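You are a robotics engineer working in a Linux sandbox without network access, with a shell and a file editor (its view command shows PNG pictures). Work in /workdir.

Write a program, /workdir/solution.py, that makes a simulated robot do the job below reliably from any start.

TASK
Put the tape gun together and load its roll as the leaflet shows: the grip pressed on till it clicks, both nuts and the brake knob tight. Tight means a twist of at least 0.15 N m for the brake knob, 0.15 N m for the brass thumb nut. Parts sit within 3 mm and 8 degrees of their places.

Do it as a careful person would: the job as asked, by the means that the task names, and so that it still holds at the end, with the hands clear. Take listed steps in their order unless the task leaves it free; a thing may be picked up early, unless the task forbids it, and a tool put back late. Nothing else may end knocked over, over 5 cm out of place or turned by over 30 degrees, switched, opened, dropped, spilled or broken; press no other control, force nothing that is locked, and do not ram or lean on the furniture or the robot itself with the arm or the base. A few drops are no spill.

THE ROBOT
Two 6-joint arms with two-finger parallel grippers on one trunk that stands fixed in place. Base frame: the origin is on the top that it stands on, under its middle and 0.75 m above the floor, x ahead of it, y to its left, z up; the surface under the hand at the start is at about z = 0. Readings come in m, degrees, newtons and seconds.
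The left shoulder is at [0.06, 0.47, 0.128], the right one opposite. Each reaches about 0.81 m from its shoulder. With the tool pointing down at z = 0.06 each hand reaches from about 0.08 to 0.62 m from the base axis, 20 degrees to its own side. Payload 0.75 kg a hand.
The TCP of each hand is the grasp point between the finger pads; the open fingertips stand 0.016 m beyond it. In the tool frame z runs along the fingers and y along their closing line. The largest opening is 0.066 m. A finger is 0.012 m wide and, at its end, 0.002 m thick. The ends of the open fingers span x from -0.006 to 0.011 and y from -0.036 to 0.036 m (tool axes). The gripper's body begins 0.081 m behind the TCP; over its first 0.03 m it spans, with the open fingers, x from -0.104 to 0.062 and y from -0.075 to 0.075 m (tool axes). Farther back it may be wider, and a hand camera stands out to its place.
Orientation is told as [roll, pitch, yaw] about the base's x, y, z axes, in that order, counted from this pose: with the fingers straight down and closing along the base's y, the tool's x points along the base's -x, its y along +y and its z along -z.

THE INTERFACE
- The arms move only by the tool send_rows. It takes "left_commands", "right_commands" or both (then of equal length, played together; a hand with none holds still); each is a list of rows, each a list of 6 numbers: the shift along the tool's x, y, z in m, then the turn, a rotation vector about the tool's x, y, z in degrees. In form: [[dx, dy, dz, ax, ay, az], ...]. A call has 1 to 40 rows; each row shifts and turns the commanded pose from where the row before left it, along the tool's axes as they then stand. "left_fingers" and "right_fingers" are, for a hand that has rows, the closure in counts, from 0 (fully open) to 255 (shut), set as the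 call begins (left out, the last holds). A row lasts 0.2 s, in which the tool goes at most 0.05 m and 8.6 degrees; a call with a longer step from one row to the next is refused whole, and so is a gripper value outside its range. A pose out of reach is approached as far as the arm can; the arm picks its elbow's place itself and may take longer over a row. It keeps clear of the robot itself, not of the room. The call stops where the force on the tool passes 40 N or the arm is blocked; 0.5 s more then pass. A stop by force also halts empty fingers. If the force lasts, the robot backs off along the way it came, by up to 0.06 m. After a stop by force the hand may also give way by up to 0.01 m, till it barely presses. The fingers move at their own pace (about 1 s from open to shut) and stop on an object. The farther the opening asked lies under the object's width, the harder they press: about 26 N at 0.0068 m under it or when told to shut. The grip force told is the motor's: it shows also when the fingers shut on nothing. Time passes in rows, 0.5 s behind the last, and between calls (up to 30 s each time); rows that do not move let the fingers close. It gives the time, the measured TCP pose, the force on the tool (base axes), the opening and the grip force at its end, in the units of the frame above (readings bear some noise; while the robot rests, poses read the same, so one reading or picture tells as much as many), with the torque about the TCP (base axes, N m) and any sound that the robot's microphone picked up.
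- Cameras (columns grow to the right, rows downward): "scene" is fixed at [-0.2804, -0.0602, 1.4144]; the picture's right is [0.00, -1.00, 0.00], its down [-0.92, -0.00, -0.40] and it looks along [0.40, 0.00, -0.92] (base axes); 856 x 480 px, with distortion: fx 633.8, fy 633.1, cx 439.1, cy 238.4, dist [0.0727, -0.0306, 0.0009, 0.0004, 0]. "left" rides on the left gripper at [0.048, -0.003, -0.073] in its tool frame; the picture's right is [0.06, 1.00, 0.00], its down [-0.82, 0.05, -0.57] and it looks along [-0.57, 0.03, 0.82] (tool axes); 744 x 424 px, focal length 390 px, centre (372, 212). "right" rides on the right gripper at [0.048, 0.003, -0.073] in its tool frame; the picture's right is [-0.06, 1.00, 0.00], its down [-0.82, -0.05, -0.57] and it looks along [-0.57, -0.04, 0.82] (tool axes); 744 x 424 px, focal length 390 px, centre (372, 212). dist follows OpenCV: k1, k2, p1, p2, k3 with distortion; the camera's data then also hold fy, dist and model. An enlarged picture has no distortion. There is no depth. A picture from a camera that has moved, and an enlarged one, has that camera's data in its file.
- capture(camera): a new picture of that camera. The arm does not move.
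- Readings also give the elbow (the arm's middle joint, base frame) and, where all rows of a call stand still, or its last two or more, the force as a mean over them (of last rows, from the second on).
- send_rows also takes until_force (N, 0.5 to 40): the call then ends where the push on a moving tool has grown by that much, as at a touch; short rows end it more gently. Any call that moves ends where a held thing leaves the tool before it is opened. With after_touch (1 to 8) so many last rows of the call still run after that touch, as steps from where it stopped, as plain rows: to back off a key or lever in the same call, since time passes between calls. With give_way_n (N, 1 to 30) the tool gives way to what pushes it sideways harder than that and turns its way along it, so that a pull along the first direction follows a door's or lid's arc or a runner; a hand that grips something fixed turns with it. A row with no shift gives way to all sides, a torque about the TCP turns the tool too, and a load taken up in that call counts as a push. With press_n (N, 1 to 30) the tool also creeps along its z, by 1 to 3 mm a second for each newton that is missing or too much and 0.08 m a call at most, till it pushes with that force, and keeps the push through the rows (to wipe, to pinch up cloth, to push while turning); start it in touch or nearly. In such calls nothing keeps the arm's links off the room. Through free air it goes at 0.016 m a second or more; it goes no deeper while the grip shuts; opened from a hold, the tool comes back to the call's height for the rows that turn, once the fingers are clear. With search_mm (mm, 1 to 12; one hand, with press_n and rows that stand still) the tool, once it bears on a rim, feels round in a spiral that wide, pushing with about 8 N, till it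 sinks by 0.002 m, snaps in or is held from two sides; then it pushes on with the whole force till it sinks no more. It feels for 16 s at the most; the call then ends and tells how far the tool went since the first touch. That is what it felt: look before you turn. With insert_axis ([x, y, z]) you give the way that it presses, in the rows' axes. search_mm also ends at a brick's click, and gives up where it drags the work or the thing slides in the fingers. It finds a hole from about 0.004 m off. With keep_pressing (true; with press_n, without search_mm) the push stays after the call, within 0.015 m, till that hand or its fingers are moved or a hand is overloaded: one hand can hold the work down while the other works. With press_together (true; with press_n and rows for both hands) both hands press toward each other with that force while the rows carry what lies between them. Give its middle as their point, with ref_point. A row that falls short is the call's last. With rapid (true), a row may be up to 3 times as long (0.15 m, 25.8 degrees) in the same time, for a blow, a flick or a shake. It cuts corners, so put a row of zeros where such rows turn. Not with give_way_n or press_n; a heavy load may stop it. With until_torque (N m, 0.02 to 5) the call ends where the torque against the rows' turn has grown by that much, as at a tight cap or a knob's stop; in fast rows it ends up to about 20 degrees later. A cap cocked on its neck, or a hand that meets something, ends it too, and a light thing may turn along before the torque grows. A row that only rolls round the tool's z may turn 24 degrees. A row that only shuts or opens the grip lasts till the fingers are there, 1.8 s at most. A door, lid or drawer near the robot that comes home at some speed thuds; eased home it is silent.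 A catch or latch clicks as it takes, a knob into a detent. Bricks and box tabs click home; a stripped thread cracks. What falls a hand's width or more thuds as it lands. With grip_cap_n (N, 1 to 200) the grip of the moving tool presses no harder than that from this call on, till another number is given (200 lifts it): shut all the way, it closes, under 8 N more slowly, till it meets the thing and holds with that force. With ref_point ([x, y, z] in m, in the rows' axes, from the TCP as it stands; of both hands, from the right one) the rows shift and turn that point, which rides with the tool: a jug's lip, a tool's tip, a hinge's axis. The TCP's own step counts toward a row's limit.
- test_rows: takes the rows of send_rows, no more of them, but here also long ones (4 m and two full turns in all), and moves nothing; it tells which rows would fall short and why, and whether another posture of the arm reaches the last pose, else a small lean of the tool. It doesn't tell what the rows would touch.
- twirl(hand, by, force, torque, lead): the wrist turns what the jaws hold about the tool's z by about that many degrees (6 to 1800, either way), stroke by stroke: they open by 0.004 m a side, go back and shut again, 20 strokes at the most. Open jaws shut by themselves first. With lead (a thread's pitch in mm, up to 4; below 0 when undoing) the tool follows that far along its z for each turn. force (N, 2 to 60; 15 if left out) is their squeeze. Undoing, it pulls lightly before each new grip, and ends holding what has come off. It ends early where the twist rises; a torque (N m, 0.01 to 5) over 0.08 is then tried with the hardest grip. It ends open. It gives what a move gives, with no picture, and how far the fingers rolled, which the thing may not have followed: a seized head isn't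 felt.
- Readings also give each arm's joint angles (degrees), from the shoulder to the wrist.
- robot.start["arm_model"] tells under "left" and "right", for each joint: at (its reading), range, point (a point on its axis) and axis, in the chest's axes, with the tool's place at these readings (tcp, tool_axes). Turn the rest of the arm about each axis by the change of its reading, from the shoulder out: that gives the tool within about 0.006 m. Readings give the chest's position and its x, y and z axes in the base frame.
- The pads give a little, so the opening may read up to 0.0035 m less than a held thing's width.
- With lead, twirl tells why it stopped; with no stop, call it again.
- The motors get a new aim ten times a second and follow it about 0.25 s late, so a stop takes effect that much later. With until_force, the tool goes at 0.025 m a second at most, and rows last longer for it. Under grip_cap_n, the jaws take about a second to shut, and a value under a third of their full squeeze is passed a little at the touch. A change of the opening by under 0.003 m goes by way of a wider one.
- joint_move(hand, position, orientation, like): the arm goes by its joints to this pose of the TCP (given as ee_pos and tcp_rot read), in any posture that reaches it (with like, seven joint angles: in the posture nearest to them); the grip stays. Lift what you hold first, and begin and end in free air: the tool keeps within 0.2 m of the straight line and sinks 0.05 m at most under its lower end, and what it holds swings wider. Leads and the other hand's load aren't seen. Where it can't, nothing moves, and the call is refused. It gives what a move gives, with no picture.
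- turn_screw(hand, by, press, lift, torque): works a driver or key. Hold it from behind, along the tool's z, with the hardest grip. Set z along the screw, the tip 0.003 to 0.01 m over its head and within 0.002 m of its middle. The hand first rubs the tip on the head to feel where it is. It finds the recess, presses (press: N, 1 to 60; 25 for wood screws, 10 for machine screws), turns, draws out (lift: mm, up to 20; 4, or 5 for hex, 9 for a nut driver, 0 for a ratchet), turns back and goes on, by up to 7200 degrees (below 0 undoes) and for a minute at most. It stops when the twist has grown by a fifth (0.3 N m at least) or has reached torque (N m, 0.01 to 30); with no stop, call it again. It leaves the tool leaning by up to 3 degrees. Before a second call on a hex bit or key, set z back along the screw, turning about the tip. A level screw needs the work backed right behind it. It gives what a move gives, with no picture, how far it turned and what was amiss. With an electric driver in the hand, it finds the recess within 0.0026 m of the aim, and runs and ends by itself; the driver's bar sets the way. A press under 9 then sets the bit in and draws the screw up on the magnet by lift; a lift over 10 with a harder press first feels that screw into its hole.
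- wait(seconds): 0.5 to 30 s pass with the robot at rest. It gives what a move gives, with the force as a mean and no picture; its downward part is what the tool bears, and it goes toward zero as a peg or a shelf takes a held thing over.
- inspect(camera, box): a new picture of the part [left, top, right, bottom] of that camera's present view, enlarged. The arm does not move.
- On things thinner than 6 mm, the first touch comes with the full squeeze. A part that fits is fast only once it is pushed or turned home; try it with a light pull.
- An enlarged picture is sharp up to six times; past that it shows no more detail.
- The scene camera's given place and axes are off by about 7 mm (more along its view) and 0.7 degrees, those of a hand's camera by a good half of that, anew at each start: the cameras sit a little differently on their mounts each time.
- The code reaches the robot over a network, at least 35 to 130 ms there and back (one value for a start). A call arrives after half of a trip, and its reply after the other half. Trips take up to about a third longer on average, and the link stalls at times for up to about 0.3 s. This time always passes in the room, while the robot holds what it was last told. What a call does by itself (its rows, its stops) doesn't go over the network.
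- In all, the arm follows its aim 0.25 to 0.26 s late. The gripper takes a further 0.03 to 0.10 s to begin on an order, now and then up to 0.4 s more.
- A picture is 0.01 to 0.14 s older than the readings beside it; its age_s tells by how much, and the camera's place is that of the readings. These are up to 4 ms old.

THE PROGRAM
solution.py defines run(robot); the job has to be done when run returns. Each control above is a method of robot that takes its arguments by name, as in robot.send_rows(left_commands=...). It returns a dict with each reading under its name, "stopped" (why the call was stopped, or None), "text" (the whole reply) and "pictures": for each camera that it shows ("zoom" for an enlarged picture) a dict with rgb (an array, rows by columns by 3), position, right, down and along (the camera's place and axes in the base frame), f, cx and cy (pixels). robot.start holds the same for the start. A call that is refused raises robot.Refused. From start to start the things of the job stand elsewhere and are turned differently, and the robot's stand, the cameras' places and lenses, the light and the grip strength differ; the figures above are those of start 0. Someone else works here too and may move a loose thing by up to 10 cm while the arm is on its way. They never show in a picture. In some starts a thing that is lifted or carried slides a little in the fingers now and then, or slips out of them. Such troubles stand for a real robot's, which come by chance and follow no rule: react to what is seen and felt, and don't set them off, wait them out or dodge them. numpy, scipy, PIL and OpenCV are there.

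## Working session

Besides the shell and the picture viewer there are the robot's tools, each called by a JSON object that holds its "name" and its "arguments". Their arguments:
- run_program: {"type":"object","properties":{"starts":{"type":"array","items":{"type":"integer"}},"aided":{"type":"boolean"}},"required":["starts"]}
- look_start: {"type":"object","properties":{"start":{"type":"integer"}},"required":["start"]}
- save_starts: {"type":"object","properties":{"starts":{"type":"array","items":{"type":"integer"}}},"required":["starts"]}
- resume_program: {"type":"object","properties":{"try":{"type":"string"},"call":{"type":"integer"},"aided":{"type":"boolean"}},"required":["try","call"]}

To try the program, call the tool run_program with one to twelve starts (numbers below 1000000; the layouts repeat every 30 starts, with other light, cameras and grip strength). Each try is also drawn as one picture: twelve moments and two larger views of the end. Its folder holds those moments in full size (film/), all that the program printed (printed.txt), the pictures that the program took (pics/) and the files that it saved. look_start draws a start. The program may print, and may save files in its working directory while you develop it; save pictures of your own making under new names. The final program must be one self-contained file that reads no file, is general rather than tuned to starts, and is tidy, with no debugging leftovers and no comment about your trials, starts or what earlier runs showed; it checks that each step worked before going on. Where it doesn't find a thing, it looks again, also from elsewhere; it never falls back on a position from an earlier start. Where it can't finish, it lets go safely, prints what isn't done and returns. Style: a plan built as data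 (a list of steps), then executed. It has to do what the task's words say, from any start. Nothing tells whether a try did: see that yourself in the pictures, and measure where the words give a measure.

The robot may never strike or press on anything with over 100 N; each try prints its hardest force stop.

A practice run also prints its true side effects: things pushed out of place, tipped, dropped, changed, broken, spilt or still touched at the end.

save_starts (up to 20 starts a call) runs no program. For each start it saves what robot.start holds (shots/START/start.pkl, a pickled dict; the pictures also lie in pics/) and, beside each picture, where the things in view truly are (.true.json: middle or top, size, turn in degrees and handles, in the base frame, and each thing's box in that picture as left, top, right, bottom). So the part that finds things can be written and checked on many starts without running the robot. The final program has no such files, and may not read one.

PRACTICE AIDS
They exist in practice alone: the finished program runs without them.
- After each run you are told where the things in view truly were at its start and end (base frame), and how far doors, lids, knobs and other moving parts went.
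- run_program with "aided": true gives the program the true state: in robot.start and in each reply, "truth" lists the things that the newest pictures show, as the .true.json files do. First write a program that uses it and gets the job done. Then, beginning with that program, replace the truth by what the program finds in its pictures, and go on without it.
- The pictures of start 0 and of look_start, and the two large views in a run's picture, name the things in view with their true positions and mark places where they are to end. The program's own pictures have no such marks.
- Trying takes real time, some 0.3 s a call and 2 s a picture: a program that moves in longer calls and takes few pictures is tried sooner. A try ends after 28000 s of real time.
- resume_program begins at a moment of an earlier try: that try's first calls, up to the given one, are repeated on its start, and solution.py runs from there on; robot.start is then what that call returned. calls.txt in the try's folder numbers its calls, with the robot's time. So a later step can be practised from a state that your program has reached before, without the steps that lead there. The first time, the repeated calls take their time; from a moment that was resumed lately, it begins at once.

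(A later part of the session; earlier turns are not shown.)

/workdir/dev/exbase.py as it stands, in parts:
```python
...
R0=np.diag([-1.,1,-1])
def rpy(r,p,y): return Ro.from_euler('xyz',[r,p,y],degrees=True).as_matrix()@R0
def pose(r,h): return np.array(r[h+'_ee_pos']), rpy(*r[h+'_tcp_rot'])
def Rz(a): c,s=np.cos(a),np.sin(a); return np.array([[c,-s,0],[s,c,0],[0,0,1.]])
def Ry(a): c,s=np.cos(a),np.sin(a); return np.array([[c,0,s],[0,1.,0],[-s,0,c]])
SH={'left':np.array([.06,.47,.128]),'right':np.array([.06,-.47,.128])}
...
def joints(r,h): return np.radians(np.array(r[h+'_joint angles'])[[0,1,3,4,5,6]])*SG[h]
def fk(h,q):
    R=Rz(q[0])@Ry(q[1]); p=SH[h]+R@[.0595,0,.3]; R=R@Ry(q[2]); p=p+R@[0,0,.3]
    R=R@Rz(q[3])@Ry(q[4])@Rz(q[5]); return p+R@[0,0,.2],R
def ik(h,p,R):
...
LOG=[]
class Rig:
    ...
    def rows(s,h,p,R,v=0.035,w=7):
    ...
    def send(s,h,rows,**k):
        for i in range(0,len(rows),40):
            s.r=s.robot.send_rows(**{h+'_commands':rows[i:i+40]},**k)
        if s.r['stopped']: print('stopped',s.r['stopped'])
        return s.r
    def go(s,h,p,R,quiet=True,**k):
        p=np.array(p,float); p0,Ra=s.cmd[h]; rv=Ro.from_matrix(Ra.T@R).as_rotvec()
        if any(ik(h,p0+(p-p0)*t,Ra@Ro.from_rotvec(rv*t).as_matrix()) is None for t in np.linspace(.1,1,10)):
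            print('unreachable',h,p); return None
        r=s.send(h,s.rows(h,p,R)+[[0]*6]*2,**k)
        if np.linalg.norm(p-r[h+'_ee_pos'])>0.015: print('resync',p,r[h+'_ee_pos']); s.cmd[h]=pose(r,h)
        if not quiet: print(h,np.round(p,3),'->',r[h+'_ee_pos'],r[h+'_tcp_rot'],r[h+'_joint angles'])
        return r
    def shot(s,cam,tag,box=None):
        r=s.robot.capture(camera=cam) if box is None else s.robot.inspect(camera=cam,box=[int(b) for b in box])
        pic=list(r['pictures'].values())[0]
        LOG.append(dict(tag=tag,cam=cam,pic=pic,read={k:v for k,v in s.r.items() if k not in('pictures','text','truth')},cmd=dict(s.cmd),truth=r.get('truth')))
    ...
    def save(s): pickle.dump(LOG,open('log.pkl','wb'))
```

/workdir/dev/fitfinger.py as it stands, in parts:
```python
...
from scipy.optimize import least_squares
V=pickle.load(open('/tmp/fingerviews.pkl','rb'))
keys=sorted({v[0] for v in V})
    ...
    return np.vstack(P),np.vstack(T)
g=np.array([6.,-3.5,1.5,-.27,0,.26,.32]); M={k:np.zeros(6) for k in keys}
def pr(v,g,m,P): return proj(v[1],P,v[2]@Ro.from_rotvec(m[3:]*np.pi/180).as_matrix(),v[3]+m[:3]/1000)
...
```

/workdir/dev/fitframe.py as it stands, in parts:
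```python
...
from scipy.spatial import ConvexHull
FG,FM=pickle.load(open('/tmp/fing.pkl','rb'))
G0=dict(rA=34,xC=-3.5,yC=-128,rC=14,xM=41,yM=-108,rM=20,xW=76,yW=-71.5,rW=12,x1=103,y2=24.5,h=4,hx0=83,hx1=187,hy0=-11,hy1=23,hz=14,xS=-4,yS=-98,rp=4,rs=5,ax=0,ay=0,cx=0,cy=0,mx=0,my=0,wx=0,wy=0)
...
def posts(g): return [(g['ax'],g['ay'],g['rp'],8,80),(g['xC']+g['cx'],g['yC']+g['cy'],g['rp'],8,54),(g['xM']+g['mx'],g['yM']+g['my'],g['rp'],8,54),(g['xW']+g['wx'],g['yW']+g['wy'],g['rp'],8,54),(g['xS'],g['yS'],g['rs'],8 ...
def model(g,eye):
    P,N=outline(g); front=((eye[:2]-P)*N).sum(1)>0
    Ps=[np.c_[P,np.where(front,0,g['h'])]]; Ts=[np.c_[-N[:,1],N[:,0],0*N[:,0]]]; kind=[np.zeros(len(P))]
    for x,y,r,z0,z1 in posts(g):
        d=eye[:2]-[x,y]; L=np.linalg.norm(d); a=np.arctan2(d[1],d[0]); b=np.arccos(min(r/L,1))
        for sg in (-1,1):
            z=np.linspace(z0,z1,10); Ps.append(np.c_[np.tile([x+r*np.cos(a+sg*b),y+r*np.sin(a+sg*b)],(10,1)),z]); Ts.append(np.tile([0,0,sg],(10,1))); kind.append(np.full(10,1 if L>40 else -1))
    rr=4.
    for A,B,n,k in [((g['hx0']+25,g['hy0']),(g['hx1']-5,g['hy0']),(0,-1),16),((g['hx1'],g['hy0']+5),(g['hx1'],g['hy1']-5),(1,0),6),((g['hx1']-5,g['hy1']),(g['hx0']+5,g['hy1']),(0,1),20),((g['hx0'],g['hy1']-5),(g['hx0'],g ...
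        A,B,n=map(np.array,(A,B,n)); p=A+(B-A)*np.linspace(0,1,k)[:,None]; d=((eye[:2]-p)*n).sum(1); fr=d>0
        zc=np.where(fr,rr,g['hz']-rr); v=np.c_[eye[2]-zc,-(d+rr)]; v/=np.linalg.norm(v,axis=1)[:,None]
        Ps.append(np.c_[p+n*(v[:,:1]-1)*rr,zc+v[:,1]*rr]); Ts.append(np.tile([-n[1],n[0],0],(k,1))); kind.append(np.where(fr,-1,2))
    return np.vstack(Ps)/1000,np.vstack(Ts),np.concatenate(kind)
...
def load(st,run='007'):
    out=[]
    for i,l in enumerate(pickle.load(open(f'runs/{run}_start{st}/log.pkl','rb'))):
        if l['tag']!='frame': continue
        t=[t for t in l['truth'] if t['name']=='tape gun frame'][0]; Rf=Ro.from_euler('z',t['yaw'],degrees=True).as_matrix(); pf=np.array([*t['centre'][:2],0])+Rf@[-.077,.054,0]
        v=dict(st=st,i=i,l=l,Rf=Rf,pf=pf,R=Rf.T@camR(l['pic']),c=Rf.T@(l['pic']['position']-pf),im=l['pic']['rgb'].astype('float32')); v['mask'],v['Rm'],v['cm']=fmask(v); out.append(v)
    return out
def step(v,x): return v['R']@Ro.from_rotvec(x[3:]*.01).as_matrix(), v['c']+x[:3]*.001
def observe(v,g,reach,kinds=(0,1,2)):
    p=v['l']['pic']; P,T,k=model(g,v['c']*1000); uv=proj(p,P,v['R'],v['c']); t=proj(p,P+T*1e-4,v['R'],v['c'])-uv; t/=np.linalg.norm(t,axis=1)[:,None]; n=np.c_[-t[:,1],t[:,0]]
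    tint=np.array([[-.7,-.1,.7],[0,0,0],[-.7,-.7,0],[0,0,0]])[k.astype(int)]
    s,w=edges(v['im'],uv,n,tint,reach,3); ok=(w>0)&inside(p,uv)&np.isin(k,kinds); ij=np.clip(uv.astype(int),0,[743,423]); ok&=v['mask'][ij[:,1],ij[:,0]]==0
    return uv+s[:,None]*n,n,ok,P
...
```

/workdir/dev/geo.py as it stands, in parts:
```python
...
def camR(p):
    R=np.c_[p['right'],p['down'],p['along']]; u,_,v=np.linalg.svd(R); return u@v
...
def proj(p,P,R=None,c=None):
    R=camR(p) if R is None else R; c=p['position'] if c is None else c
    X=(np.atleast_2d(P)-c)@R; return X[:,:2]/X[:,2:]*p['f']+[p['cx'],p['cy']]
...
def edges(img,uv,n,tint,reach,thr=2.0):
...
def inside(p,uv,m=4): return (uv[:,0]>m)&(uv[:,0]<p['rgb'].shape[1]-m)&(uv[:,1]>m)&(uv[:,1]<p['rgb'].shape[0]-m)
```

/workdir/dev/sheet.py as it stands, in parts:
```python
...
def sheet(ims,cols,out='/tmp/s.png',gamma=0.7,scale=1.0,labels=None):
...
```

```bash
cd /workdir; cat > dev/fitkin.py <<'E'
import sys; sys.path.insert(0,'dev')
from geo import *
from exbase import fk,ik,joints,pose,SH,Rz,Ry
from scipy.optimize import least_squares
g,V=pickle.load(open('/tmp/frameba2.pkl','rb'))
def qread(r,h):
    q=ik(h,*pose(r,h)); return q if q is not None else joints(r,h)
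def grav(h,q):
    R=Rz(q[0])@Ry(q[1]); e=R@[.0595,0,.3]; R2=R@Ry(q[2]); w=e+R2@[0,0,.3]; R3=R2@Rz(q[3]); R4=R3@Ry(q[4]); t=w+R4@[0,0,.1]
    ax=Rz(q[0])[:,1]; G=np.array([0,0,-9.8]); ms=[(e/2,.8),((e+w)/2,.7),(t,.8)]
    tq=lambda o,a,ms:sum(np.cross(p-o,G*m)@a for p,m in ms)
    return np.array([0,tq(0,ax,ms),tq(e,ax,ms[1:]),tq(w,R2[:,2],ms[2:]),tq(w,R3[:,1],ms[2:]),0])
for st in (17,24,9):
  for h in ('right','left'):
    vs=[v for v in V if v['st']==st and v['l']['cam']==h]
    Q=[qread(v['l']['read'],h) for v in vs]; Qc=[ik(h,*v['l']['cmd'][h]) for v in vs]
    def res(x,mode):
        out=[]
        for v,q,qc in zip(vs,Q,Qc):
            Rm,cm=v['Rm']@Ro.from_rotvec(np.radians(x[9:12])).as_matrix(),v['cm']+x[6:9]/1000
            dq=x[:6].copy()
            if mode>0: dq+=grav(h,q)*x[15:21]
            if mode>1: dq+=np.sign(qc-q)*x[21:27]
            p,R=fk(h,q+np.radians(dq)); Rf=v['Rf']@Rz(np.radians(x[14])); pf=v['pf']+[x[12]/1000,x[13]/1000,0]
            E=(Rf@v['R'])@(R@Rm).T
            c=np.array([.04,-.05,0]); seen=Rf@c+pf; 
            pred=(R@Rm)@(v['R'].T@(c-v['c']))+p+R@cm
            out.append(np.r_[(pred-seen)*1000,Ro.from_matrix(E).as_rotvec(degrees=True)*3])
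        return np.r_[np.ravel(out),x[:6]/30,x[6:9]/3,x[9:12]/.8,x[12:14]/2,x[14]/1,x[15:]/3]
    for mode in (0,1,2):
        r=least_squares(res,np.zeros(27),args=(mode,),loss='soft_l1'); e=r.fun[:6*len(vs)].reshape(-1,6)/[1,1,1,3,3,3]
        print(st,h[0],len(vs),mode,'rms',e.std(0).round(2),'off',r.x[:6].round(1),'mnt',r.x[6:12].round(1),r.x[12:15].round(1),r.x[15:21].round(2) if mode==1 else r.x[21:].round(2) if mode==2 else '')
E
time python3 dev/fitkin.py
```

```text
17 r 14 0 rms [0.16 0.21 0.31 0.04 0.05 0.04] off [-1.7 -0.6  0.3  5.1  0.2  2.3] mnt [ 1.1 -1.   0.5  0.   0.2  0.3] [ 0.6  2.5 -0.2] 
17 r 14 1 rms [0.17 0.2  0.32 0.06 0.05 0.04] off [-1.8 -0.9 -0.1  5.1  0.2  2.2] mnt [ 1.1 -1.2  1.1  0.   0.2  0.3] [ 0.5  1.6 -0.2] [-0.    0.03  0.19  0.33 -0.09  0.  ]
17 r 14 2 rms [0.15 0.19 0.32 0.06 0.05 0.04] off [-1.8 -0.9  0.1  5.   0.2  2.2] mnt [ 1.1 -1.1  1.1  0.1  0.3  0.3] [ 0.4  1.5 -0.2] [-0.   -0.   -0.01  0.05 -0.02 -0.02]
17 l 14 0 rms [0.16 0.22 0.28 0.04 0.07 0.03] off [-0.   0.3 -0.6  0.6  1.3 -1.6] mnt [ 1.1  0.6  0.5 -0.1 -0.1 -0.2] [-0.7  1.1  0.2] 
17 l 14 1 rms [0.16 0.19 0.17 0.05 0.07 0.03] off [ 0.   0.8  0.5  0.6  1.4 -1.6] mnt [ 1.1  0.4  0.2 -0.1 -0.1 -0.1] [-0.3  0.3  0.2] [ 0.   -0.04 -0.4   0.18 -0.03  0.  ]
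17 l 14 2 rms [0.14 0.17 0.15 0.05 0.07 0.03] off [ 0.   0.8  0.3  0.6  1.3 -1.5] mnt [ 1.2  0.4  0.1 -0.1 -0.1 -0.1] [-0.2  0.2  0.2] [-0.01 -0.01 -0.01  0.    0.    0.  ]
24 r 13 0 rms [0.22 0.17 0.19 0.07 0.04 0.06] off [-0.   0.1  0.1  1.1 -0.8  1.2] mnt [ 1.  -1.   0.4  0.1  0.2  0.2] [0.9 1.8 0.2] 
24 r 13 1 rms [0.21 0.18 0.18 0.07 0.05 0.06] off [-0.  -0.2  0.3  1.1 -0.8  1.1] mnt [ 1.  -1.1  0.9  0.1  0.2  0.2] [0.8 1.4 0.2] [ 0.    0.02 -0.03  0.19  0.03  0.  ]
24 r 13 2 rms [0.18 0.14 0.15 0.07 0.05 0.06] off [-0.  -0.2 -0.1  1.1 -0.8  1.2] mnt [ 1.  -1.   1.   0.1  0.2  0.2] [0.8 1.4 0.2] [ 0.   -0.01 -0.03 -0.02 -0.01 -0.03]
24 l 14 0 rms [0.19 0.16 0.29 0.03 0.04 0.03] off [-0.  -0.1  0.1 -0.2 -0.2  2.6] mnt [ 0.9  0.1 -0.7  0.1 -0.3 -0.2] [ 0.1 -0.3  0.2] 
24 l 14 1 rms [0.18 0.14 0.29 0.02 0.04 0.03] off [-0.  -0.1  0.4 -0.2 -0.1  2.7] mnt [ 0.9  0.1 -0.3  0.1 -0.3 -0.2] [ 0.2 -0.3  0.1] [-0.    0.   -0.1   0.27  0.14  0.  ]
24 l 14 2 rms [0.15 0.12 0.26 0.03 0.04 0.03] off [-0.  -0.2  0.7 -0.2 -0.2  2.8] mnt [ 1.   0.3 -0.4  0.1 -0.3 -0.2] [ 0.1 -0.2  0. ] [ 0.   -0.02 -0.03  0.    0.   -0.01]
9 r 11 0 rms [0.19 0.09 0.42 0.08 0.07 0.05] off [ 0.2  0.2 -0.1 -1.3  1.   0.7] mnt [ 1.5 -1.   0.   0.1  0.   0.1] [-0.6 -1.6  0.2] 
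9 r 11 1 rms [0.19 0.11 0.32 0.08 0.07 0.05] off [ 0.1  0.9 -0.  -1.3  1.   0.7] mnt [ 1.5 -1.  -0.7  0.   0.   0.1] [-0.2 -0.5  0.2] [ 0.   -0.06 -0.12 -0.25 -0.03  0.  ]
9 r 11 2 rms [0.15 0.09 0.3  0.09 0.07 0.04] off [ 0.1  0.7 -0.4 -1.3  1.1  0.6] mnt [ 1.5 -1.  -0.5  0.   0.   0.1] [-0.2 -0.5  0.2] [ 0.01 -0.02 -0.01 -0.    0.01  0.03]
9 l 8 0 rms [0.12 0.29 0.39 0.09 0.09 0.03] off [-0.2  0.5  0.1  3.8  2.8  0.1] mnt [ 0.9  0.6 -0.9 -0.  -0.1 -0.1] [-2.9  5.   0.5] 
9 l 8 1 rms [0.16 0.4  0.18 0.17 0.06 0.07] off [-0.2  2.  -1.4  3.7  3.  -0.1] mnt [ 0.7 -0.1 -1.6 -0.1 -0.1 -0. ] [-1.7  1.7  0.7] [ 0.   -0.12  0.14 -0.32  0.23  0.  ]
9 l 8 2 rms [0.16 0.28 0.15 0.18 0.06 0.07] off [-0.1  2.1 -2.1  3.7  3.  -0.1] mnt [ 0.8 -0.1 -1.6 -0.1 -0.  -0. ] [-1.6  1.6  0.7] [-0.01 -0.    0.04 -0.    0.06  0.01]
real	0m19.088s
user	0m18.995s
sys	0m0.096s
```

```bash
cd /workdir; cat dev/exbase.py - > solution.py <<'E'
def eul(R): return [float(x) for x in Ro.from_matrix(R@R0).as_euler('xyz',degrees=True)]
def run(robot):
    g=Rig(robot); D=[]
    rng=np.random.default_rng(1)
    def rec(tag,h):
        r=g.r; q=ik(h,*pose(r,h)); qc=ik(h,*g.cmd[h]); D.append((tag,h,r['time'],q,qc,r[h+'_ft_force'],r[h+'_wrist_torque']))
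        return q,qc
    def jm(h,p,R):
        t=g.r['time']; g.r=robot.joint_move(hand=h,position=[float(x) for x in p],orientation=eul(R),like=g.r[h+'_joint angles']); g.cmd[h]=(np.array(p),R)
        q,qc=rec('jm',h); print('jm',round(g.r['time']-t,1),g.r['stopped'],((np.array(g.r[h+'_ee_pos'])-p)*1000).round(1),np.degrees(qc-q).round(2))
    def jrows(h,qs):
        out=[]
        for q in qs: out+=g.rows(h,*fk(h,q))
        return out
    jm('left',[.25,.35,.2],rpy(0,0,0))
    h='right'
    for P in ([.25,0,.12],[.22,-.28,.08]):
        jm(h,P,rpy(0,0,0)); jm(h,np.add(P,[0,0,.002]),rpy(0,0,0)); jm(h,P,rpy(0,0,0))
        for i in range(2): g.r=robot.wait(seconds=2); q,qc=rec('wait',h); print('wait',np.degrees(qc-q).round(2))
        q0=ik(h,*g.cmd[h])
        for a in [1.5,1.6,1.7,1.8,1.4,1.2,1.0,.8,.6,.4,.2,0,-.2,-1.5,-1.6,-1.7,0,0]:
            g.send(h,jrows(h,[q0+np.radians(a)*np.array([1,1,-1,1,1,1])])); q,qc=rec('tri',h); print(a,np.degrees(q-q0).round(2),np.degrees(qc-q).round(2))
        for n,hold,A in [(8,2,1.0),(12,2,1.0),(16,1,1.2),(12,3,1.0)]:
            for k in range(3):
                q1=q0+np.radians(rng.normal(size=6))*.6
                qs=[]
                for i in range(n): qs+=[q1+np.radians(A*(1-i/n)*(-1)**i)*np.array([.6,.7,-.9,1,1,1])]*hold
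                g.send(h,jrows(h,qs+[q1]*2)); q,qc=rec('dith',h); print('dith',n,hold,np.degrees(qc-q).round(2),((np.array(g.r[h+'_ee_pos'])-g.cmd[h][0])*1000).round(1))
    pickle.dump(D,open('log.pkl','wb'))
E
```

```text
(no output)
```

{"name": "run_program", "arguments": {"starts": [17]}}

```text
start 17: the program ran to its end; ended at 185 s after 71 calls; force stops 0; side effects: none; picture: runs/008_start17/film.png
truly, at the start (base frame, m): tape gun frame middle [0.248, 0.004, 0.048], turned -86.0 degrees; green brake washer middle [0.329, 0.203, 0.018], turned -94.0 degrees; orange roll hub middle [0.205, 0.222, 0.035], turned -94.0 degrees; brown tape roll middle [0.325, 0.329, 0.032], turned -94.0 degrees; white retaining disc middle [0.209, 0.352, 0.013], turned -94.0 degrees; brake spring middle [0.194, -0.333, 0.014], turned -92.0 degrees; black press roller middle [0.372, -0.19, 0.034], turned -92.0 degrees; white guide roller middle [0.37, -0.245, 0.034], turned -92.0 degrees; yellow tape wiper middle [0.359, -0.334, 0.034], turned -92.0 degrees; blue side bar middle [0.297, -0.207, 0.019], turned -92.0 degrees; brake knob middle [0.194, -0.28, 0.016], turned -92.0 degrees; brass thumb nut middle [0.2, -0.174, 0.015], turned -92.0 degrees; brass thumb nut middle [0.198, -0.224, 0.015], turned -92.0 degrees; red grip shell middle [0.254, -0.313, 0.016], turned -92.0 degrees; tape gun leaflet middle [0.561, -0.294, 0.133], turned -94.0 degrees; roller board middle [0.281, -0.262, 0.011], turned -92.0 degrees
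truly, at the end (base frame, m): tape gun frame middle [0.248, 0.004, 0.048], turned -86.0 degrees; green brake washer middle [0.329, 0.203, 0.018], turned -94.0 degrees; orange roll hub middle [0.205, 0.222, 0.035], turned -94.0 degrees; brown tape roll middle [0.325, 0.329, 0.032], turned -94.0 degrees; white retaining disc middle [0.209, 0.352, 0.013], turned -94.0 degrees; brake spring middle [0.194, -0.333, 0.014], turned -92.0 degrees; black press roller middle [0.372, -0.19, 0.034], turned -92.0 degrees; white guide roller middle [0.37, -0.245, 0.034], turned -92.0 degrees; yellow tape wiper middle [0.359, -0.334, 0.034], turned -92.0 degrees; blue side bar middle [0.297, -0.207, 0.019], turned -92.0 degrees; brake knob middle [0.194, -0.28, 0.016], turned -92.0 degrees; brass thumb nut middle [0.2, -0.174, 0.015], turned -92.0 degrees; brass thumb nut middle [0.198, -0.224, 0.015], turned -92.0 degrees; red grip shell middle [0.254, -0.313, 0.016], turned -92.0 degrees; roller board middle [0.281, -0.262, 0.011], turned -92.0 degrees; reel board middle [0.27, 0.282, 0.012], turned -94.0 degrees
 2.1 None [-1.3 -0.7 -5.2] [-0.14 -1.38  0.17  0.02 -0.35  0.26]
jm 0.9 None [-1.5 -1.  -7. ] [-0.08 -1.47 -0.15 -0.06  0.13  0.36]
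jm 0.8 None [-1.4 -1.2 -4.9] [-0.03 -1.21  0.07 -0.06 -0.35  0.31]
wait [-0.   -1.17  0.01 -0.06 -0.32  0.24]
wait [ 0.03 -1.15 -0.03 -0.06 -0.3   0.27]
1.5 [ 1.52  1.36 -0.72  1.16  1.16  1.71] [-0.02  0.14 -0.78  0.34  0.34 -0.21]
1.6 [ 1.6   1.59 -0.94  1.45  1.33  1.85] [ 0.    0.01 -0.66  0.15  0.27 -0.25]
1.7 [ 1.62  1.58 -0.98  1.44  1.38  1.77] [ 0.08  0.12 -0.72  0.26  0.32 -0.07]
1.8 [ 1.84  1.62 -1.08  1.54  1.5   1.85] [-0.04  0.18 -0.72  0.26  0.3  -0.05]
1.4 [ 1.53  1.66 -1.12  1.52  1.51  1.45] [-0.13 -0.26 -0.28 -0.12 -0.11 -0.05]
1.2 [ 1.31  1.61 -1.03  1.49  1.34  1.14] [-0.11 -0.41 -0.17 -0.29 -0.14  0.06]
1.0 [ 1.02  1.59 -0.93  1.37  1.06  0.91] [-0.02 -0.59 -0.07 -0.37 -0.06  0.09]
0.8 [ 0.72  1.56 -0.88  1.36  1.04  0.62] [ 0.08 -0.76  0.08 -0.56 -0.24  0.18]
0.6 [ 0.67  1.56 -0.72  0.71  0.95  0.79] [-0.07 -0.96  0.12 -0.11 -0.35 -0.19]
0.4 [ 0.62  1.53 -0.65  0.7   0.91  0.45] [-0.22 -1.13  0.25 -0.3  -0.51 -0.05]
0.2 [ 0.5   1.59 -0.47  0.18  0.57  0.4 ] [-0.3  -1.39  0.27  0.02 -0.37 -0.2 ]
0 [ 0.4   1.41 -0.14 -0.01  0.15  0.4 ] [-0.4  -1.41  0.14  0.01 -0.15 -0.4 ]
-0.2 [ 0.13  1.23 -0.03 -0.03  0.08  0.14] [-0.33 -1.43  0.23 -0.17 -0.28 -0.34]
-1.5 [-0.99 -0.29  1.43 -1.5  -1.06 -0.89] [-0.51 -1.21  0.07 -0.   -0.44 -0.61]
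-1.6 [-1.54 -0.41  1.59 -1.43 -1.33 -1.78] [-0.06 -1.19  0.01 -0.17 -0.27  0.18]
-1.7 [-1.54 -0.42  1.63 -1.43 -1.35 -1.68] [-0.16 -1.28  0.07 -0.27 -0.35 -0.02]
0 [-0.01 -0.19  0.65 -0.23 -0.23  0.1 ] [ 0.01  0.19 -0.65  0.23  0.23 -0.1 ]
0 [ 0.05  0.02  0.45 -0.2   0.04  0.25] [-0.05 -0.02 -0.45  0.2  -0.04 -0.25]
dith 8 2 [-0.22 -0.6  -0.15  0.35 -0.04 -0.31] [-1.  -1.3 -3.3]
dith 8 2 [-0.11 -0.98 -0.23  0.06 -0.27  0.17] [-2.3 -2.3 -5.3]
dith 8 2 [-0.03 -0.47 -0.18  0.14 -0.13  0.06] [-1.  -1.7 -2.9]
dith 12 2 [-0.12 -0.66 -0.38  0.12 -0.01 -0.33] [-2.  -2.2 -4.5]
dith 12 2 [ 0.11 -0.77 -0.33  0.12 -0.05  0.25] [-1.2 -2.7 -4.9]
dith 12 2 [-0.11 -0.47 -0.19  0.27 -0.16 -0.45] [-1.1 -1.9 -2.8]
dith 16 1 [ 0.07 -0.87 -0.22  0.1  -0.15  0.12] [-1.2 -2.4 -4.8]
dith 16 1 [-0.07 -0.75 -0.36  0.1  -0.06 -0.09] [-2.  -2.4 -4.9]
dith 16 1 [ 0.03 -0.91 -0.27  0.01 -0.09  0.09] [-1.5 -2.1 -5.2]
dith 12 3 [ 0.07 -0.48 -0.36  0.13 -0.12 -0.18] [-1.5 -2.8 -3.7]
dith 12 3 [-0.15 -0.54 -0.32 -0.01 -0.22 -0.13] [-2.6 -2.  -3.8]
dith 12 3 [-0.25 -0.68 -0.41  0.15 -0.14 -0.22] [-2.8 -2.3 -4.9]
```

```bash
cd /workdir; cat $(ls -d runs/*/ | tail -1)printed.txt | head -48
```

```text
jm 2.3 None [-0.1 -2.  -3.7] [ 0.39 -1.22  0.21  0.06 -0.38  0.28]
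jm 1.5 None [ 0.3 -4.9 -6.2] [ 0.19 -0.24 -0.8   0.12 -0.32  0.28]
jm 0.9 None [ 0.6 -2.9 -7.7] [ 0.15 -0.47 -0.69  0.1   0.12  0.14]
jm 0.8 None [ 0.5 -2.8 -5.7] [ 0.13 -0.43 -0.36  0.1  -0.24  0.12]
wait [ 0.1  -0.47 -0.36  0.1  -0.21  0.09]
wait [ 0.06 -0.45 -0.49  0.1  -0.1   0.05]
1.5 [ 1.37  1.84 -0.71  1.31  1.07  1.2 ] [ 0.13 -0.34 -0.79  0.19  0.43  0.3 ]
1.6 [ 1.49  1.91 -0.74  1.32  1.03  1.32] [ 0.11 -0.31 -0.86  0.28  0.57  0.28]
1.7 [ 1.61  2.21 -1.33  1.46  1.8   1.42] [ 0.09 -0.51 -0.37  0.24 -0.1   0.28]
1.8 [ 1.7   2.22 -1.26  1.47  1.71  1.52] [ 0.1  -0.42 -0.54  0.33  0.09  0.28]
1.4 [ 1.51  2.19 -1.25  1.46  1.73  1.32] [-0.11 -0.79 -0.15 -0.06 -0.33  0.08]
1.2 [ 1.33  2.23 -1.32  1.16  1.67  1.08] [-0.13 -1.03  0.12  0.04 -0.47  0.12]
1.0 [ 1.13  2.21 -1.24  1.19  1.53  0.88] [-0.13 -1.21  0.24 -0.19 -0.53  0.12]
0.8 [ 0.89  2.25 -1.29  0.96  1.56  0.66] [-0.09 -1.45  0.49 -0.16 -0.76  0.14]
0.6 [ 0.62  2.27 -0.97  1.02  1.04  0.38] [-0.02 -1.67  0.37 -0.42 -0.44  0.22]
0.4 [ 0.57  2.24 -0.92  0.38  0.98  0.31] [-0.17 -1.84  0.52  0.02 -0.58  0.09]
0.2 [ 0.35  2.23 -0.61  0.05  0.67  0.13] [-0.15 -2.03  0.41  0.15 -0.47  0.07]
0 [ 0.15  2.25 -0.46 -0.05  0.46 -0.06] [-0.15 -2.25  0.46  0.05 -0.46  0.06]
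-0.2 [-0.09  2.17 -0.07 -0.06  0.15 -0.3 ] [-0.11 -2.37  0.27 -0.14 -0.35  0.1 ]
-1.5 [-1.56  1.33  1.02 -1.25 -1.04 -1.69] [ 0.06 -2.83  0.48 -0.25 -0.46  0.19]
-1.6 [-1.61  1.41  0.88 -1.38 -0.93 -1.72] [ 0.01 -3.01  0.72 -0.22 -0.67  0.12]
-1.7 [-1.61  1.04  1.36 -1.54 -1.43 -1.68] [-0.09 -2.74  0.34 -0.16 -0.27 -0.02]
0 [-0.2   1.    0.32 -0.43  0.01  0.05] [ 0.2  -1.   -0.32  0.43 -0.01 -0.05]
0 [-0.19  0.98  0.32 -0.3  -0.02  0.04] [ 0.19 -0.98 -0.32  0.3   0.02 -0.04]
dith 8 2 [ 0.07 -1.24  0.02  0.05 -0.13  0.23] [  0.4  -1.  -10.8]
dith 8 2 [ 0.05 -1.32 -0.36  0.15 -0.11 -0.08] [  0.   -2.5 -13.5]
dith 8 2 [ 0.01 -1.74 -0.45  0.12  0.   -0.18] [ -0.4  -2.3 -17.7]
dith 12 2 [ 0.01 -1.66 -0.19  0.   -0.14 -0.02] [ -0.5  -1.6 -15.6]
dith 12 2 [-0.06 -2.31 -0.24 -0.01  0.03 -0.03] [ -1.   -0.9 -21.7]
dith 12 2 [ 0.03 -1.8  -0.21  0.06  0.09 -0.2 ] [  0.1  -0.9 -17. ]
dith 16 1 [-0.09 -1.97 -0.34  0.19 -0.13 -0.01] [ -1.   -1.9 -19.3]
dith 16 1 [ 0.02 -1.62 -0.12  0.11 -0.04  0.06] [  0.1  -1.  -14.9]
dith 16 1 [-0.04 -0.62 -0.78  0.07  0.42 -0.06] [-0.9 -1.8 -9.5]
dith 12 3 [-0.18 -1.67 -0.36  0.14  0.28 -0.22] [ -1.4  -0.5 -16.6]
dith 12 3 [-0.01 -1.24 -0.32  0.2   0.2  -0.33] [  0.2  -1.  -12.6]
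dith 12 3 [ 0.07 -1.38 -0.38  0.02  0.18  0.17] [  0.1  -1.4 -14.2]
jm 2.1 None [-1.3 -0.7 -5.2] [-0.14 -1.38  0.17  0.02 -0.35  0.26]
jm 0.9 None [-1.5 -1.  -7. ] [-0.08 -1.47 -0.15 -0.06  0.13  0.36]
jm 0.8 None [-1.4 -1.2 -4.9] [-0.03 -1.21  0.07 -0.06 -0.35  0.31]
wait [-0.   -1.17  0.01 -0.06 -0.32  0.24]
wait [ 0.03 -1.15 -0.03 -0.06 -0.3   0.27]
1.5 [ 1.52  1.36 -0.72  1.16  1.16  1.71] [-0.02  0.14 -0.78  0.34  0.34 -0.21]
1.6 [ 1.6   1.59 -0.94  1.45  1.33  1.85] [ 0.    0.01 -0.66  0.15  0.27 -0.25]
1.7 [ 1.62  1.58 -0.98  1.44  1.38  1.77] [ 0.08  0.12 -0.72  0.26  0.32 -0.07]
1.8 [ 1.84  1.62 -1.08  1.54  1.5   1.85] [-0.04  0.18 -0.72  0.26  0.3  -0.05]
1.4 [ 1.53  1.66 -1.12  1.52  1.51  1.45] [-0.13 -0.26 -0.28 -0.12 -0.11 -0.05]
1.2 [ 1.31  1.61 -1.03  1.49  1.34  1.14] [-0.11 -0.41 -0.17 -0.29 -0.14  0.06]
1.0 [ 1.02  1.59 -0.93  1.37  1.06  0.91] [-0.02 -0.59 -0.07 -0.37 -0.06  0.09]
```

```bash
cd /workdir; cat dev/exbase.py - > solution.py <<'E'
def run(robot):
    g=Rig(robot)
    T={t['name']:t for t in robot.start['truth']}
    t=T['tape gun frame']; Rf=Rz(np.radians(t['yaw'])); A=np.array([*t['centre'][:2],0])+Rf@[-.077,.054,0]
    def zoom(h,P,w,tag):
        p=LOG[-1]['pic'] if LOG[-1]['tag']=='full' else full[0]; d=P-p['position']; c=np.array([p['cx']+p['f']*(d@p['right'])/(d@p['along']),p['cy']+p['f']*(d@p['down'])/(d@p['along'])])
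        g.shot(h,tag,[c[0]-w,c[1]-w*.57,c[0]+w,c[1]+w*.57])
    g.go('right',[0.22,-0.36,0.25],rpy(0,0,30))
    g.go('left',[0.25,0.25,0.25],rpy(0,0,-60))
    g.go('left',[0.25,0.17,0.12],rpy(0,-40,-90))
    g.shot('left','full'); full=[LOG[-1]['pic']]
    zoom('left',A+[0,0,.075],110,'axle')
    zoom('left',A+Rf@[-.005,-.11,.05],110,'C')
    zoom('left',A+Rf@[.055,-.09,.06],90,'MW')
    zoom('left',A+Rf@[.135,.005,.02],70,'pegs')
    g.go('left',[0.25,0.25,0.25],rpy(0,0,-60))
    g.go('left',[0.2,0.36,0.25],rpy(0,0,-30))
    g.shot('scene','full'); full=[LOG[-1]['pic']]
    for n in ('orange roll hub','green brake washer','brass thumb nut','brake knob','yellow tape wiper'):
        zoom('scene',np.array(T[n]['centre']),70,n)
    g.save()
E
```

```text
(no output)
```

{"name": "run_program", "arguments": {"starts": [4], "aided": true}}

```text
start 4: the program ran to its end; ended at 13 s after 16 calls; force stops 0; side effects: none; picture: runs/009_start4/film.png
truly, at the start (base frame, m): tape gun frame middle [0.258, 0.001, 0.048], turned -94.0 degrees; green brake washer middle [0.319, 0.195, 0.018], turned -100.0 degrees; orange roll hub middle [0.198, 0.227, 0.035], turned -100.0 degrees; brown tape roll middle [0.328, 0.321, 0.032], turned -100.0 degrees; white retaining disc middle [0.215, 0.356, 0.013], turned -100.0 degrees; brake spring middle [0.199, -0.329, 0.014], turned -93.0 degrees; black press roller middle [0.379, -0.188, 0.034], turned -93.0 degrees; white guide roller middle [0.377, -0.243, 0.034], turned -93.0 degrees; yellow tape wiper middle [0.364, -0.332, 0.034], turned -93.0 degrees; blue side bar middle [0.304, -0.204, 0.019], turned -93.0 degrees; brake knob middle [0.2, -0.276, 0.016], turned -93.0 degrees; brass thumb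 nut middle [0.207, -0.169, 0.015], turned -93.0 degrees; brass thumb nut middle [0.205, -0.219, 0.015], turned -93.0 degrees; red grip shell middle [0.259, -0.309, 0.016], turned -93.0 degrees; roller board middle [0.288, -0.258, 0.011], turned -93.0 degrees; reel board middle [0.268, 0.281, 0.012], turned -100.0 degrees
truly, at the end (base frame, m): tape gun frame middle [0.258, 0.001, 0.048], turned -94.0 degrees; green brake washer middle [0.319, 0.195, 0.018], turned -100.0 degrees; orange roll hub middle [0.198, 0.227, 0.035], turned -100.0 degrees; brown tape roll middle [0.328, 0.321, 0.032], turned -100.0 degrees; white retaining disc middle [0.215, 0.356, 0.013], turned -100.0 degrees; brake spring middle [0.199, -0.329, 0.014], turned -93.0 degrees; black press roller middle [0.379, -0.188, 0.034], turned -93.0 degrees; white guide roller middle [0.377, -0.243, 0.034], turned -93.0 degrees; yellow tape wiper middle [0.364, -0.332, 0.034], turned -93.0 degrees; blue side bar middle [0.304, -0.204, 0.019], turned -93.0 degrees; brake knob middle [0.2, -0.276, 0.016], turned -93.0 degrees; brass thumb nut middle [0.207, -0.169, 0.015], turned -93.0 degrees; brass thumb nut middle [0.205, -0.219, 0.015], turned -93.0 degrees; red grip shell middle [0.259, -0.309, 0.016], turned -93.0 degrees; reel board middle [0.268, 0.281, 0.012], turned -100.0 degrees; roller board middle [0.288, -0.258, 0.011], turned -93.0 degrees
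```

```bash
cd /workdir; cat > /tmp/m.py <<'E'
import sys; sys.path.insert(0,'dev')
from sheet import *
L=pickle.load(open('runs/009_start4/log.pkl','rb'))
ids=[0,1,2,3,4,6,7,9,10]
sheet([L[i]['pic']['rgb'][-424:,:744] for i in ids],3,'/tmp/s.png',labels=ids,scale=0.85,gamma=.6)
E
python3 /tmp/m.py
```

```text
(no output)
```

View /tmp/s.png

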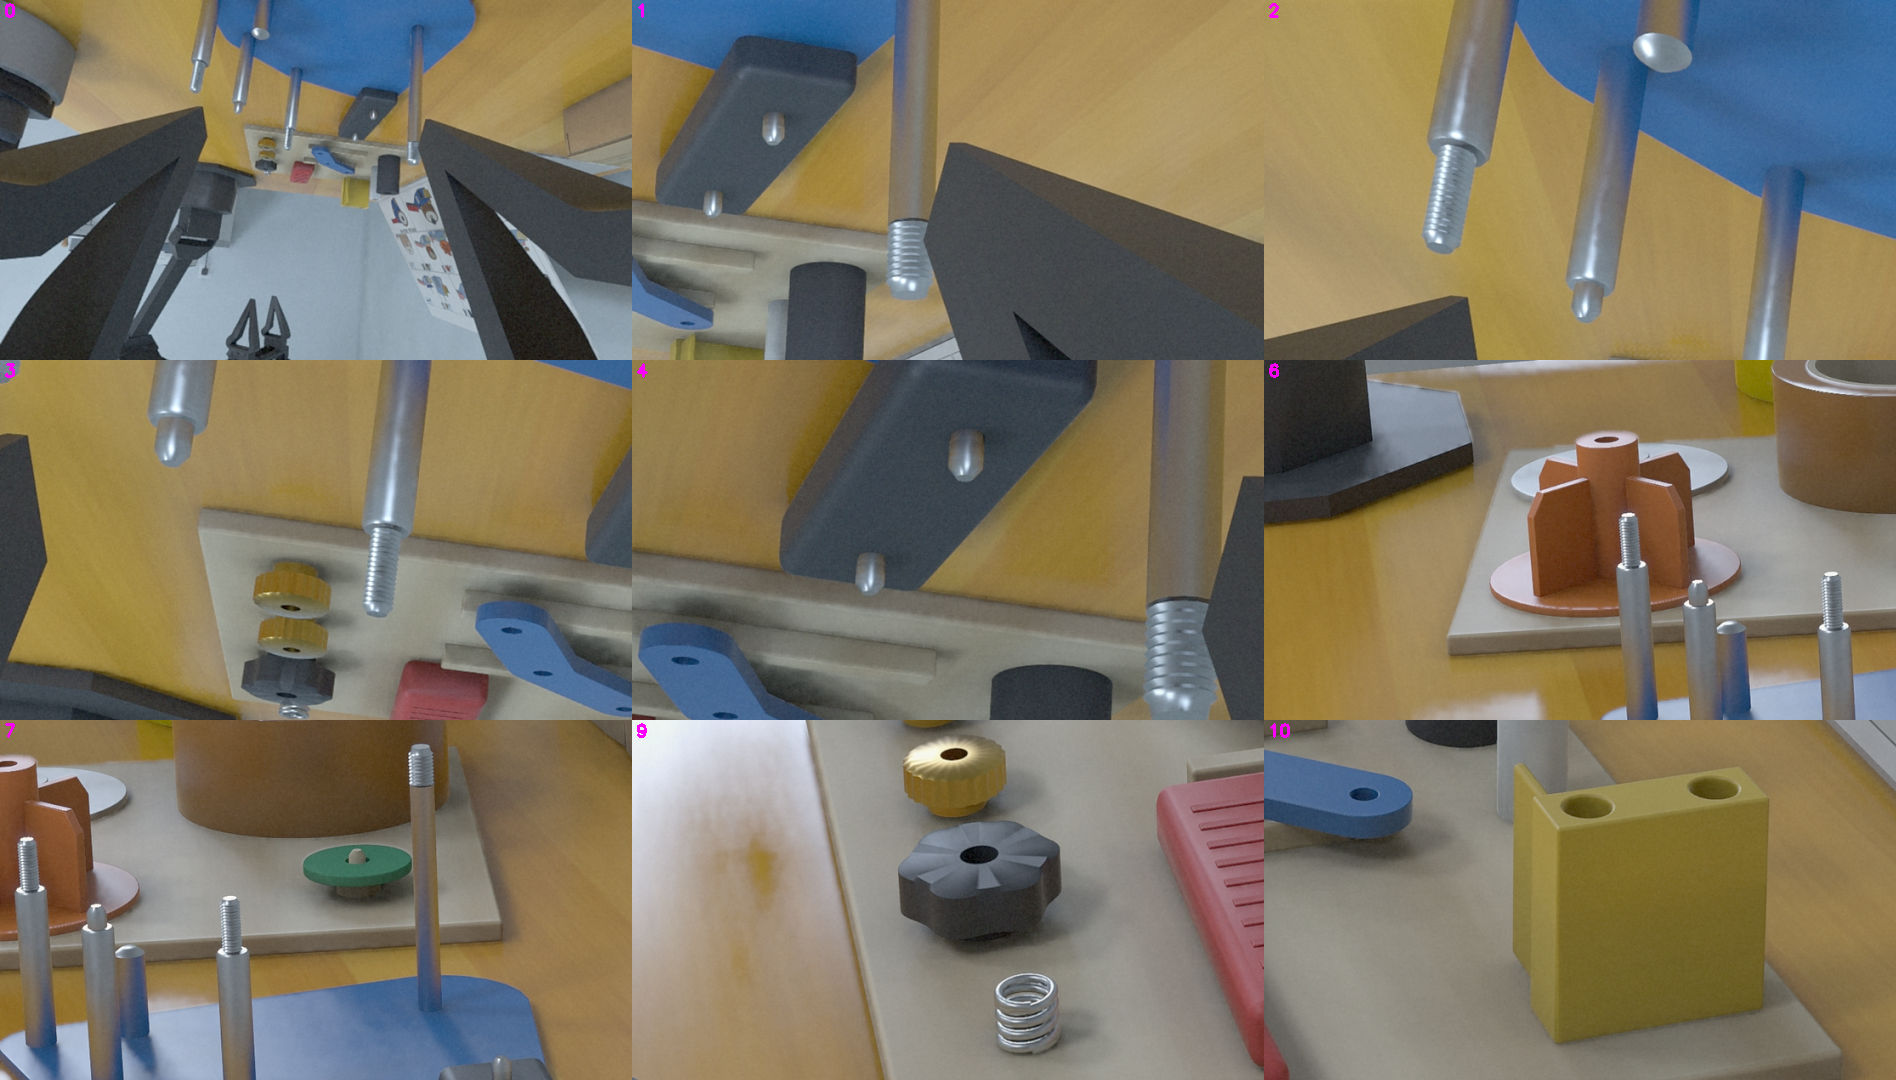

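```bash
cd /workdir; cat > dev/fitfinger2.py <<'E'
import sys; sys.path.insert(0,'dev')
from geo import *
from exbase import fk,ik,joints,pose,SH,Rz,Ry
from scipy.optimize import least_squares
_,V=pickle.load(open('/tmp/frameba2.pkl','rb')); FV=pickle.load(open('/tmp/fingerviews.pkl','rb')); g,M=pickle.load(open('/tmp/fing.pkl','rb'))
src=open('dev/fitfinger.py').read(); exec(src[src.index('def model'):src.index('g=np.array')])
keys=[(st,h) for st in (17,24,9) for h in ('right','left')]
def qread(r,h):
    q=ik(h,*pose(r,h)); return q if q is not None else joints(r,h)
D={}
for k in keys:
    vs=[v for v in V if v['st']==k[0] and v['l']['cam']==k[1]]; fv=[v for v in FV if v[0]==k]; O=[]
    Rm,cm=vs[0]['Rm'],vs[0]['cm']
    for v in fv:
        P,T=model(g,v[4]); uv=proj(v[1],P,Rm,cm); t=proj(v[1],P+T*1e-4,Rm,cm)-uv; t/=np.linalg.norm(t,axis=1)[:,None]; n=np.c_[-t[:,1],t[:,0]]
        s,w=edges(v[1]['rgb'].astype('float32'),uv,n,np.array([-.7,-.7,-.1]),3,3); O.append((v,uv+s[:,None]*n,n,(w>0)&inside(v[1],uv)))
    D[k]=(vs,[qread(v['l']['read'],k[1]) for v in vs],O,Rm,cm,fv[0][2],fv[0][3])
def res(X,show=False):
    out=[]
    for i,k in enumerate(keys):
        x=X[9+15*i:24+15*i]; vs,Q,O,Rm,cm,Rn,cn=D[k]; Rm=Rm@Ro.from_rotvec(np.radians(x[9:12])).as_matrix(); cm=cm+x[6:9]/1000; a=[];b=[]
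        for v,q in zip(vs,Q):
            p,R=fk(k[1],q+np.radians(x[:6])); Rf=v['Rf']@Rz(np.radians(x[14])); pf=v['pf']+[x[12]/1000,x[13]/1000,0]; c=np.array([.04,-.05,0])
            a.append(np.r_[((R@Rm)@(v['R'].T@(c-v['c']/1.002))+p+R@cm-Rf@c-pf)*1000/.2,Ro.from_matrix((Rf@v['R'])@(R@Rm).T).as_rotvec(degrees=True)/.05])
        for v,q,n,ok in O: b.append(((proj(v[1],model(X[:7],v[4])[0]+[0,X[7+(k[1]=='left')]/1000,0],Rm,cm)-q)*n).sum(1)*ok/.4)
        dm=np.r_[(cm-cn)*1000,Ro.from_matrix(Rn.T@Rm).as_rotvec(degrees=True)]
        out+=a+b+[x[:6]/10,dm/[3,3,3,.3,.3,.3],x[12:]/[2,2,.5]]
        if show: print(k,np.std(a,0).round(1),np.median(np.abs(b)).round(2),x[:6].round(1),dm.round(2))
    return np.concatenate(out)
r=least_squares(res,np.r_[g,0,0,np.zeros(90)],loss='soft_l1',max_nfev=25); print(r.x[:9]); res(r.x,True)
pickle.dump({k:(r.x[9+15*i:24+15*i],D[k][3]@Ro.from_rotvec(np.radians(r.x[18+15*i:21+15*i])).as_matrix(),D[k][4]+r.x[15+15*i:18+15*i]/1000) for i,k in enumerate(keys)},open('/tmp/cal.pkl','wb'))
E
time python3 dev/fitfinger2.py
cat > /tmp/m.py <<'E'
import sys; sys.path.insert(0,'dev')
from geo import *; from sheet import *
from scipy.optimize import least_squares
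import fitframe as F
g,_=pickle.load(open('/tmp/frameba2.pkl','rb'))
F.posts=lambda g:[(0,0,3.9,8,80),(-5,-128,5,8,54),(40,-110,5,8,54),(75,-72,5,8,54),(-5,-98,4.9,8,26)]
L=pickle.load(open('runs/009_start4/log.pkl','rb')); l=L[0]; p=l['pic']
Rf=Ro.from_euler('z',-94,degrees=True).as_matrix(); pf=np.array([.258,.001,0])+Rf@[-.077,.054,0]
v=dict(l=l,R=Rf.T@camR(p),c=Rf.T@(p['position']-pf),im=p['rgb'].astype('float32'),mask=np.zeros((424,744)))
P=np.array([[0,0,96],[0,0,3],[75,-72,3],[-5,-128,75],[75,-72,75],[40,-110,66]])/1000; q=np.array([[412,160],[417,28],[295,70],[197,88],[289,146],[240,109]])/.85
r=least_squares(lambda x:np.r_[(proj(p,P,*F.step(v,x))-q).ravel(),x*.2],np.zeros(6)); v['R'],v['c']=F.step(v,r.x)
for reach in (6,4,3,2,2):
    q,n,ok,P=F.observe(v,g,reach); r=least_squares(lambda x:np.r_[((proj(p,P,*F.step(v,x))-q)*n).sum(1)*ok,x*.03],np.zeros(6),loss='cauchy',f_scale=reach/5); v['R'],v['c']=F.step(v,r.x)
print(ok.sum(),np.median(abs(r.fun[:-6][ok])))
out=[]
for i,(x,y,z0,z1) in [(1,(0,0,66,106)),(2,(-5,-128,46,86)),(2,(40,-110,46,86)),(3,(75,-72,46,86)),(2,(-5,-98,14,54)),(4,(103,5,0,40)),(4,(168,5,0,40))]:
    z=L[i]['pic']; R=v['R']@camR(p).T@camR(z); d=v['c'][:2]-np.array([x,y])/1000; d/=np.linalg.norm(d); s=np.array([-d[1],d[0]])
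    gz,gs=np.mgrid[z1:z0:-.0625,-8:8:.0625]; X=np.c_[x+gs.ravel()*s[0],y+gs.ravel()*s[1],gz.ravel()]/1000
    uv=(proj(z,X,R,v['c'])-.5).reshape(gz.shape+(2,)).astype('float32'); o=cv2.remap(z['rgb'],uv[...,0],uv[...,1],cv2.INTER_CUBIC); o=(255*(o/255.)**.6).astype('uint8')
    for k in range(z0,z1,2): cv2.putText(o,str(k),(0,(z1-k)*16-2),0,.4,(255,0,255)); cv2.line(o,(0,(z1-k)*16),(30,(z1-k)*16),(255,0,255)); cv2.line(o,(124,(z1-k)*16),(132,(z1-k)*16),(255,0,255))
    out.append(o); print(s)
sheet(out,7,gamma=1)
E
python3 /tmp/m.py
```

```text
[ 7.209  -2.5953  2.376  -0.3563  0.0982  0.2061  0.4192  0.005  -0.4744]
(17, 'right') [4.2 1.8 2.6 1.6 1.8 1.3] 0.32 [-2.1 -0.9  0.8  5.2  0.   1.8] [ 0.37  2.15  0.78  0.47 -0.59  0.1 ]
(17, 'left') [3.9 1.8 1.7 1.8 3.3 0.8] 0.26 [ 0.   0.1 -0.1  0.6  0.9 -1.2] [ 4.66 -0.99  2.35 -0.05  0.36  0.43]
(24, 'right') [3.6 2.1 1.4 1.5 1.7 1.1] 0.28 [-0.2 -0.2  0.7  1.2 -1.1  1.1] [ 1.82 -0.25 -3.7   0.33 -0.42 -0.41]
(24, 'left') [1.4 3.2 1.3 1.5 1.2 1. ] 0.36 [-0.  -0.1  0.2 -0.2 -0.2  2. ] [-0.97  0.18  2.86  0.04 -0.31  0.31]
(9, 'right') [2.9 1.3 2.6 1.4 1.7 1.1] 0.37 [ 0.   0.2 -0.1 -1.3  0.9  0.4] [-4.23  4.08 -1.22  0.02 -0.31  0.04]
(9, 'left') [5.5 3.3 5.7 2.2 3.7 1.6] 0.39 [0.1 0.1 0.6 3.5 1.7 0.4] [-4.36  2.67  6.38  0.13  0.25 -0.21]
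177 0.12531763821426278
[ 0.4108 -0.9117]
[-0.2638 -0.9646]
[-0.1337 -0.991 ]
[ 0.0335 -0.9994]
[-0.1002 -0.995 ]
[ 0.2905 -0.9569]
[ 0.2395 -0.9709]
real	0m31.427s
user	0m33.067s
sys	0m0.325s
```

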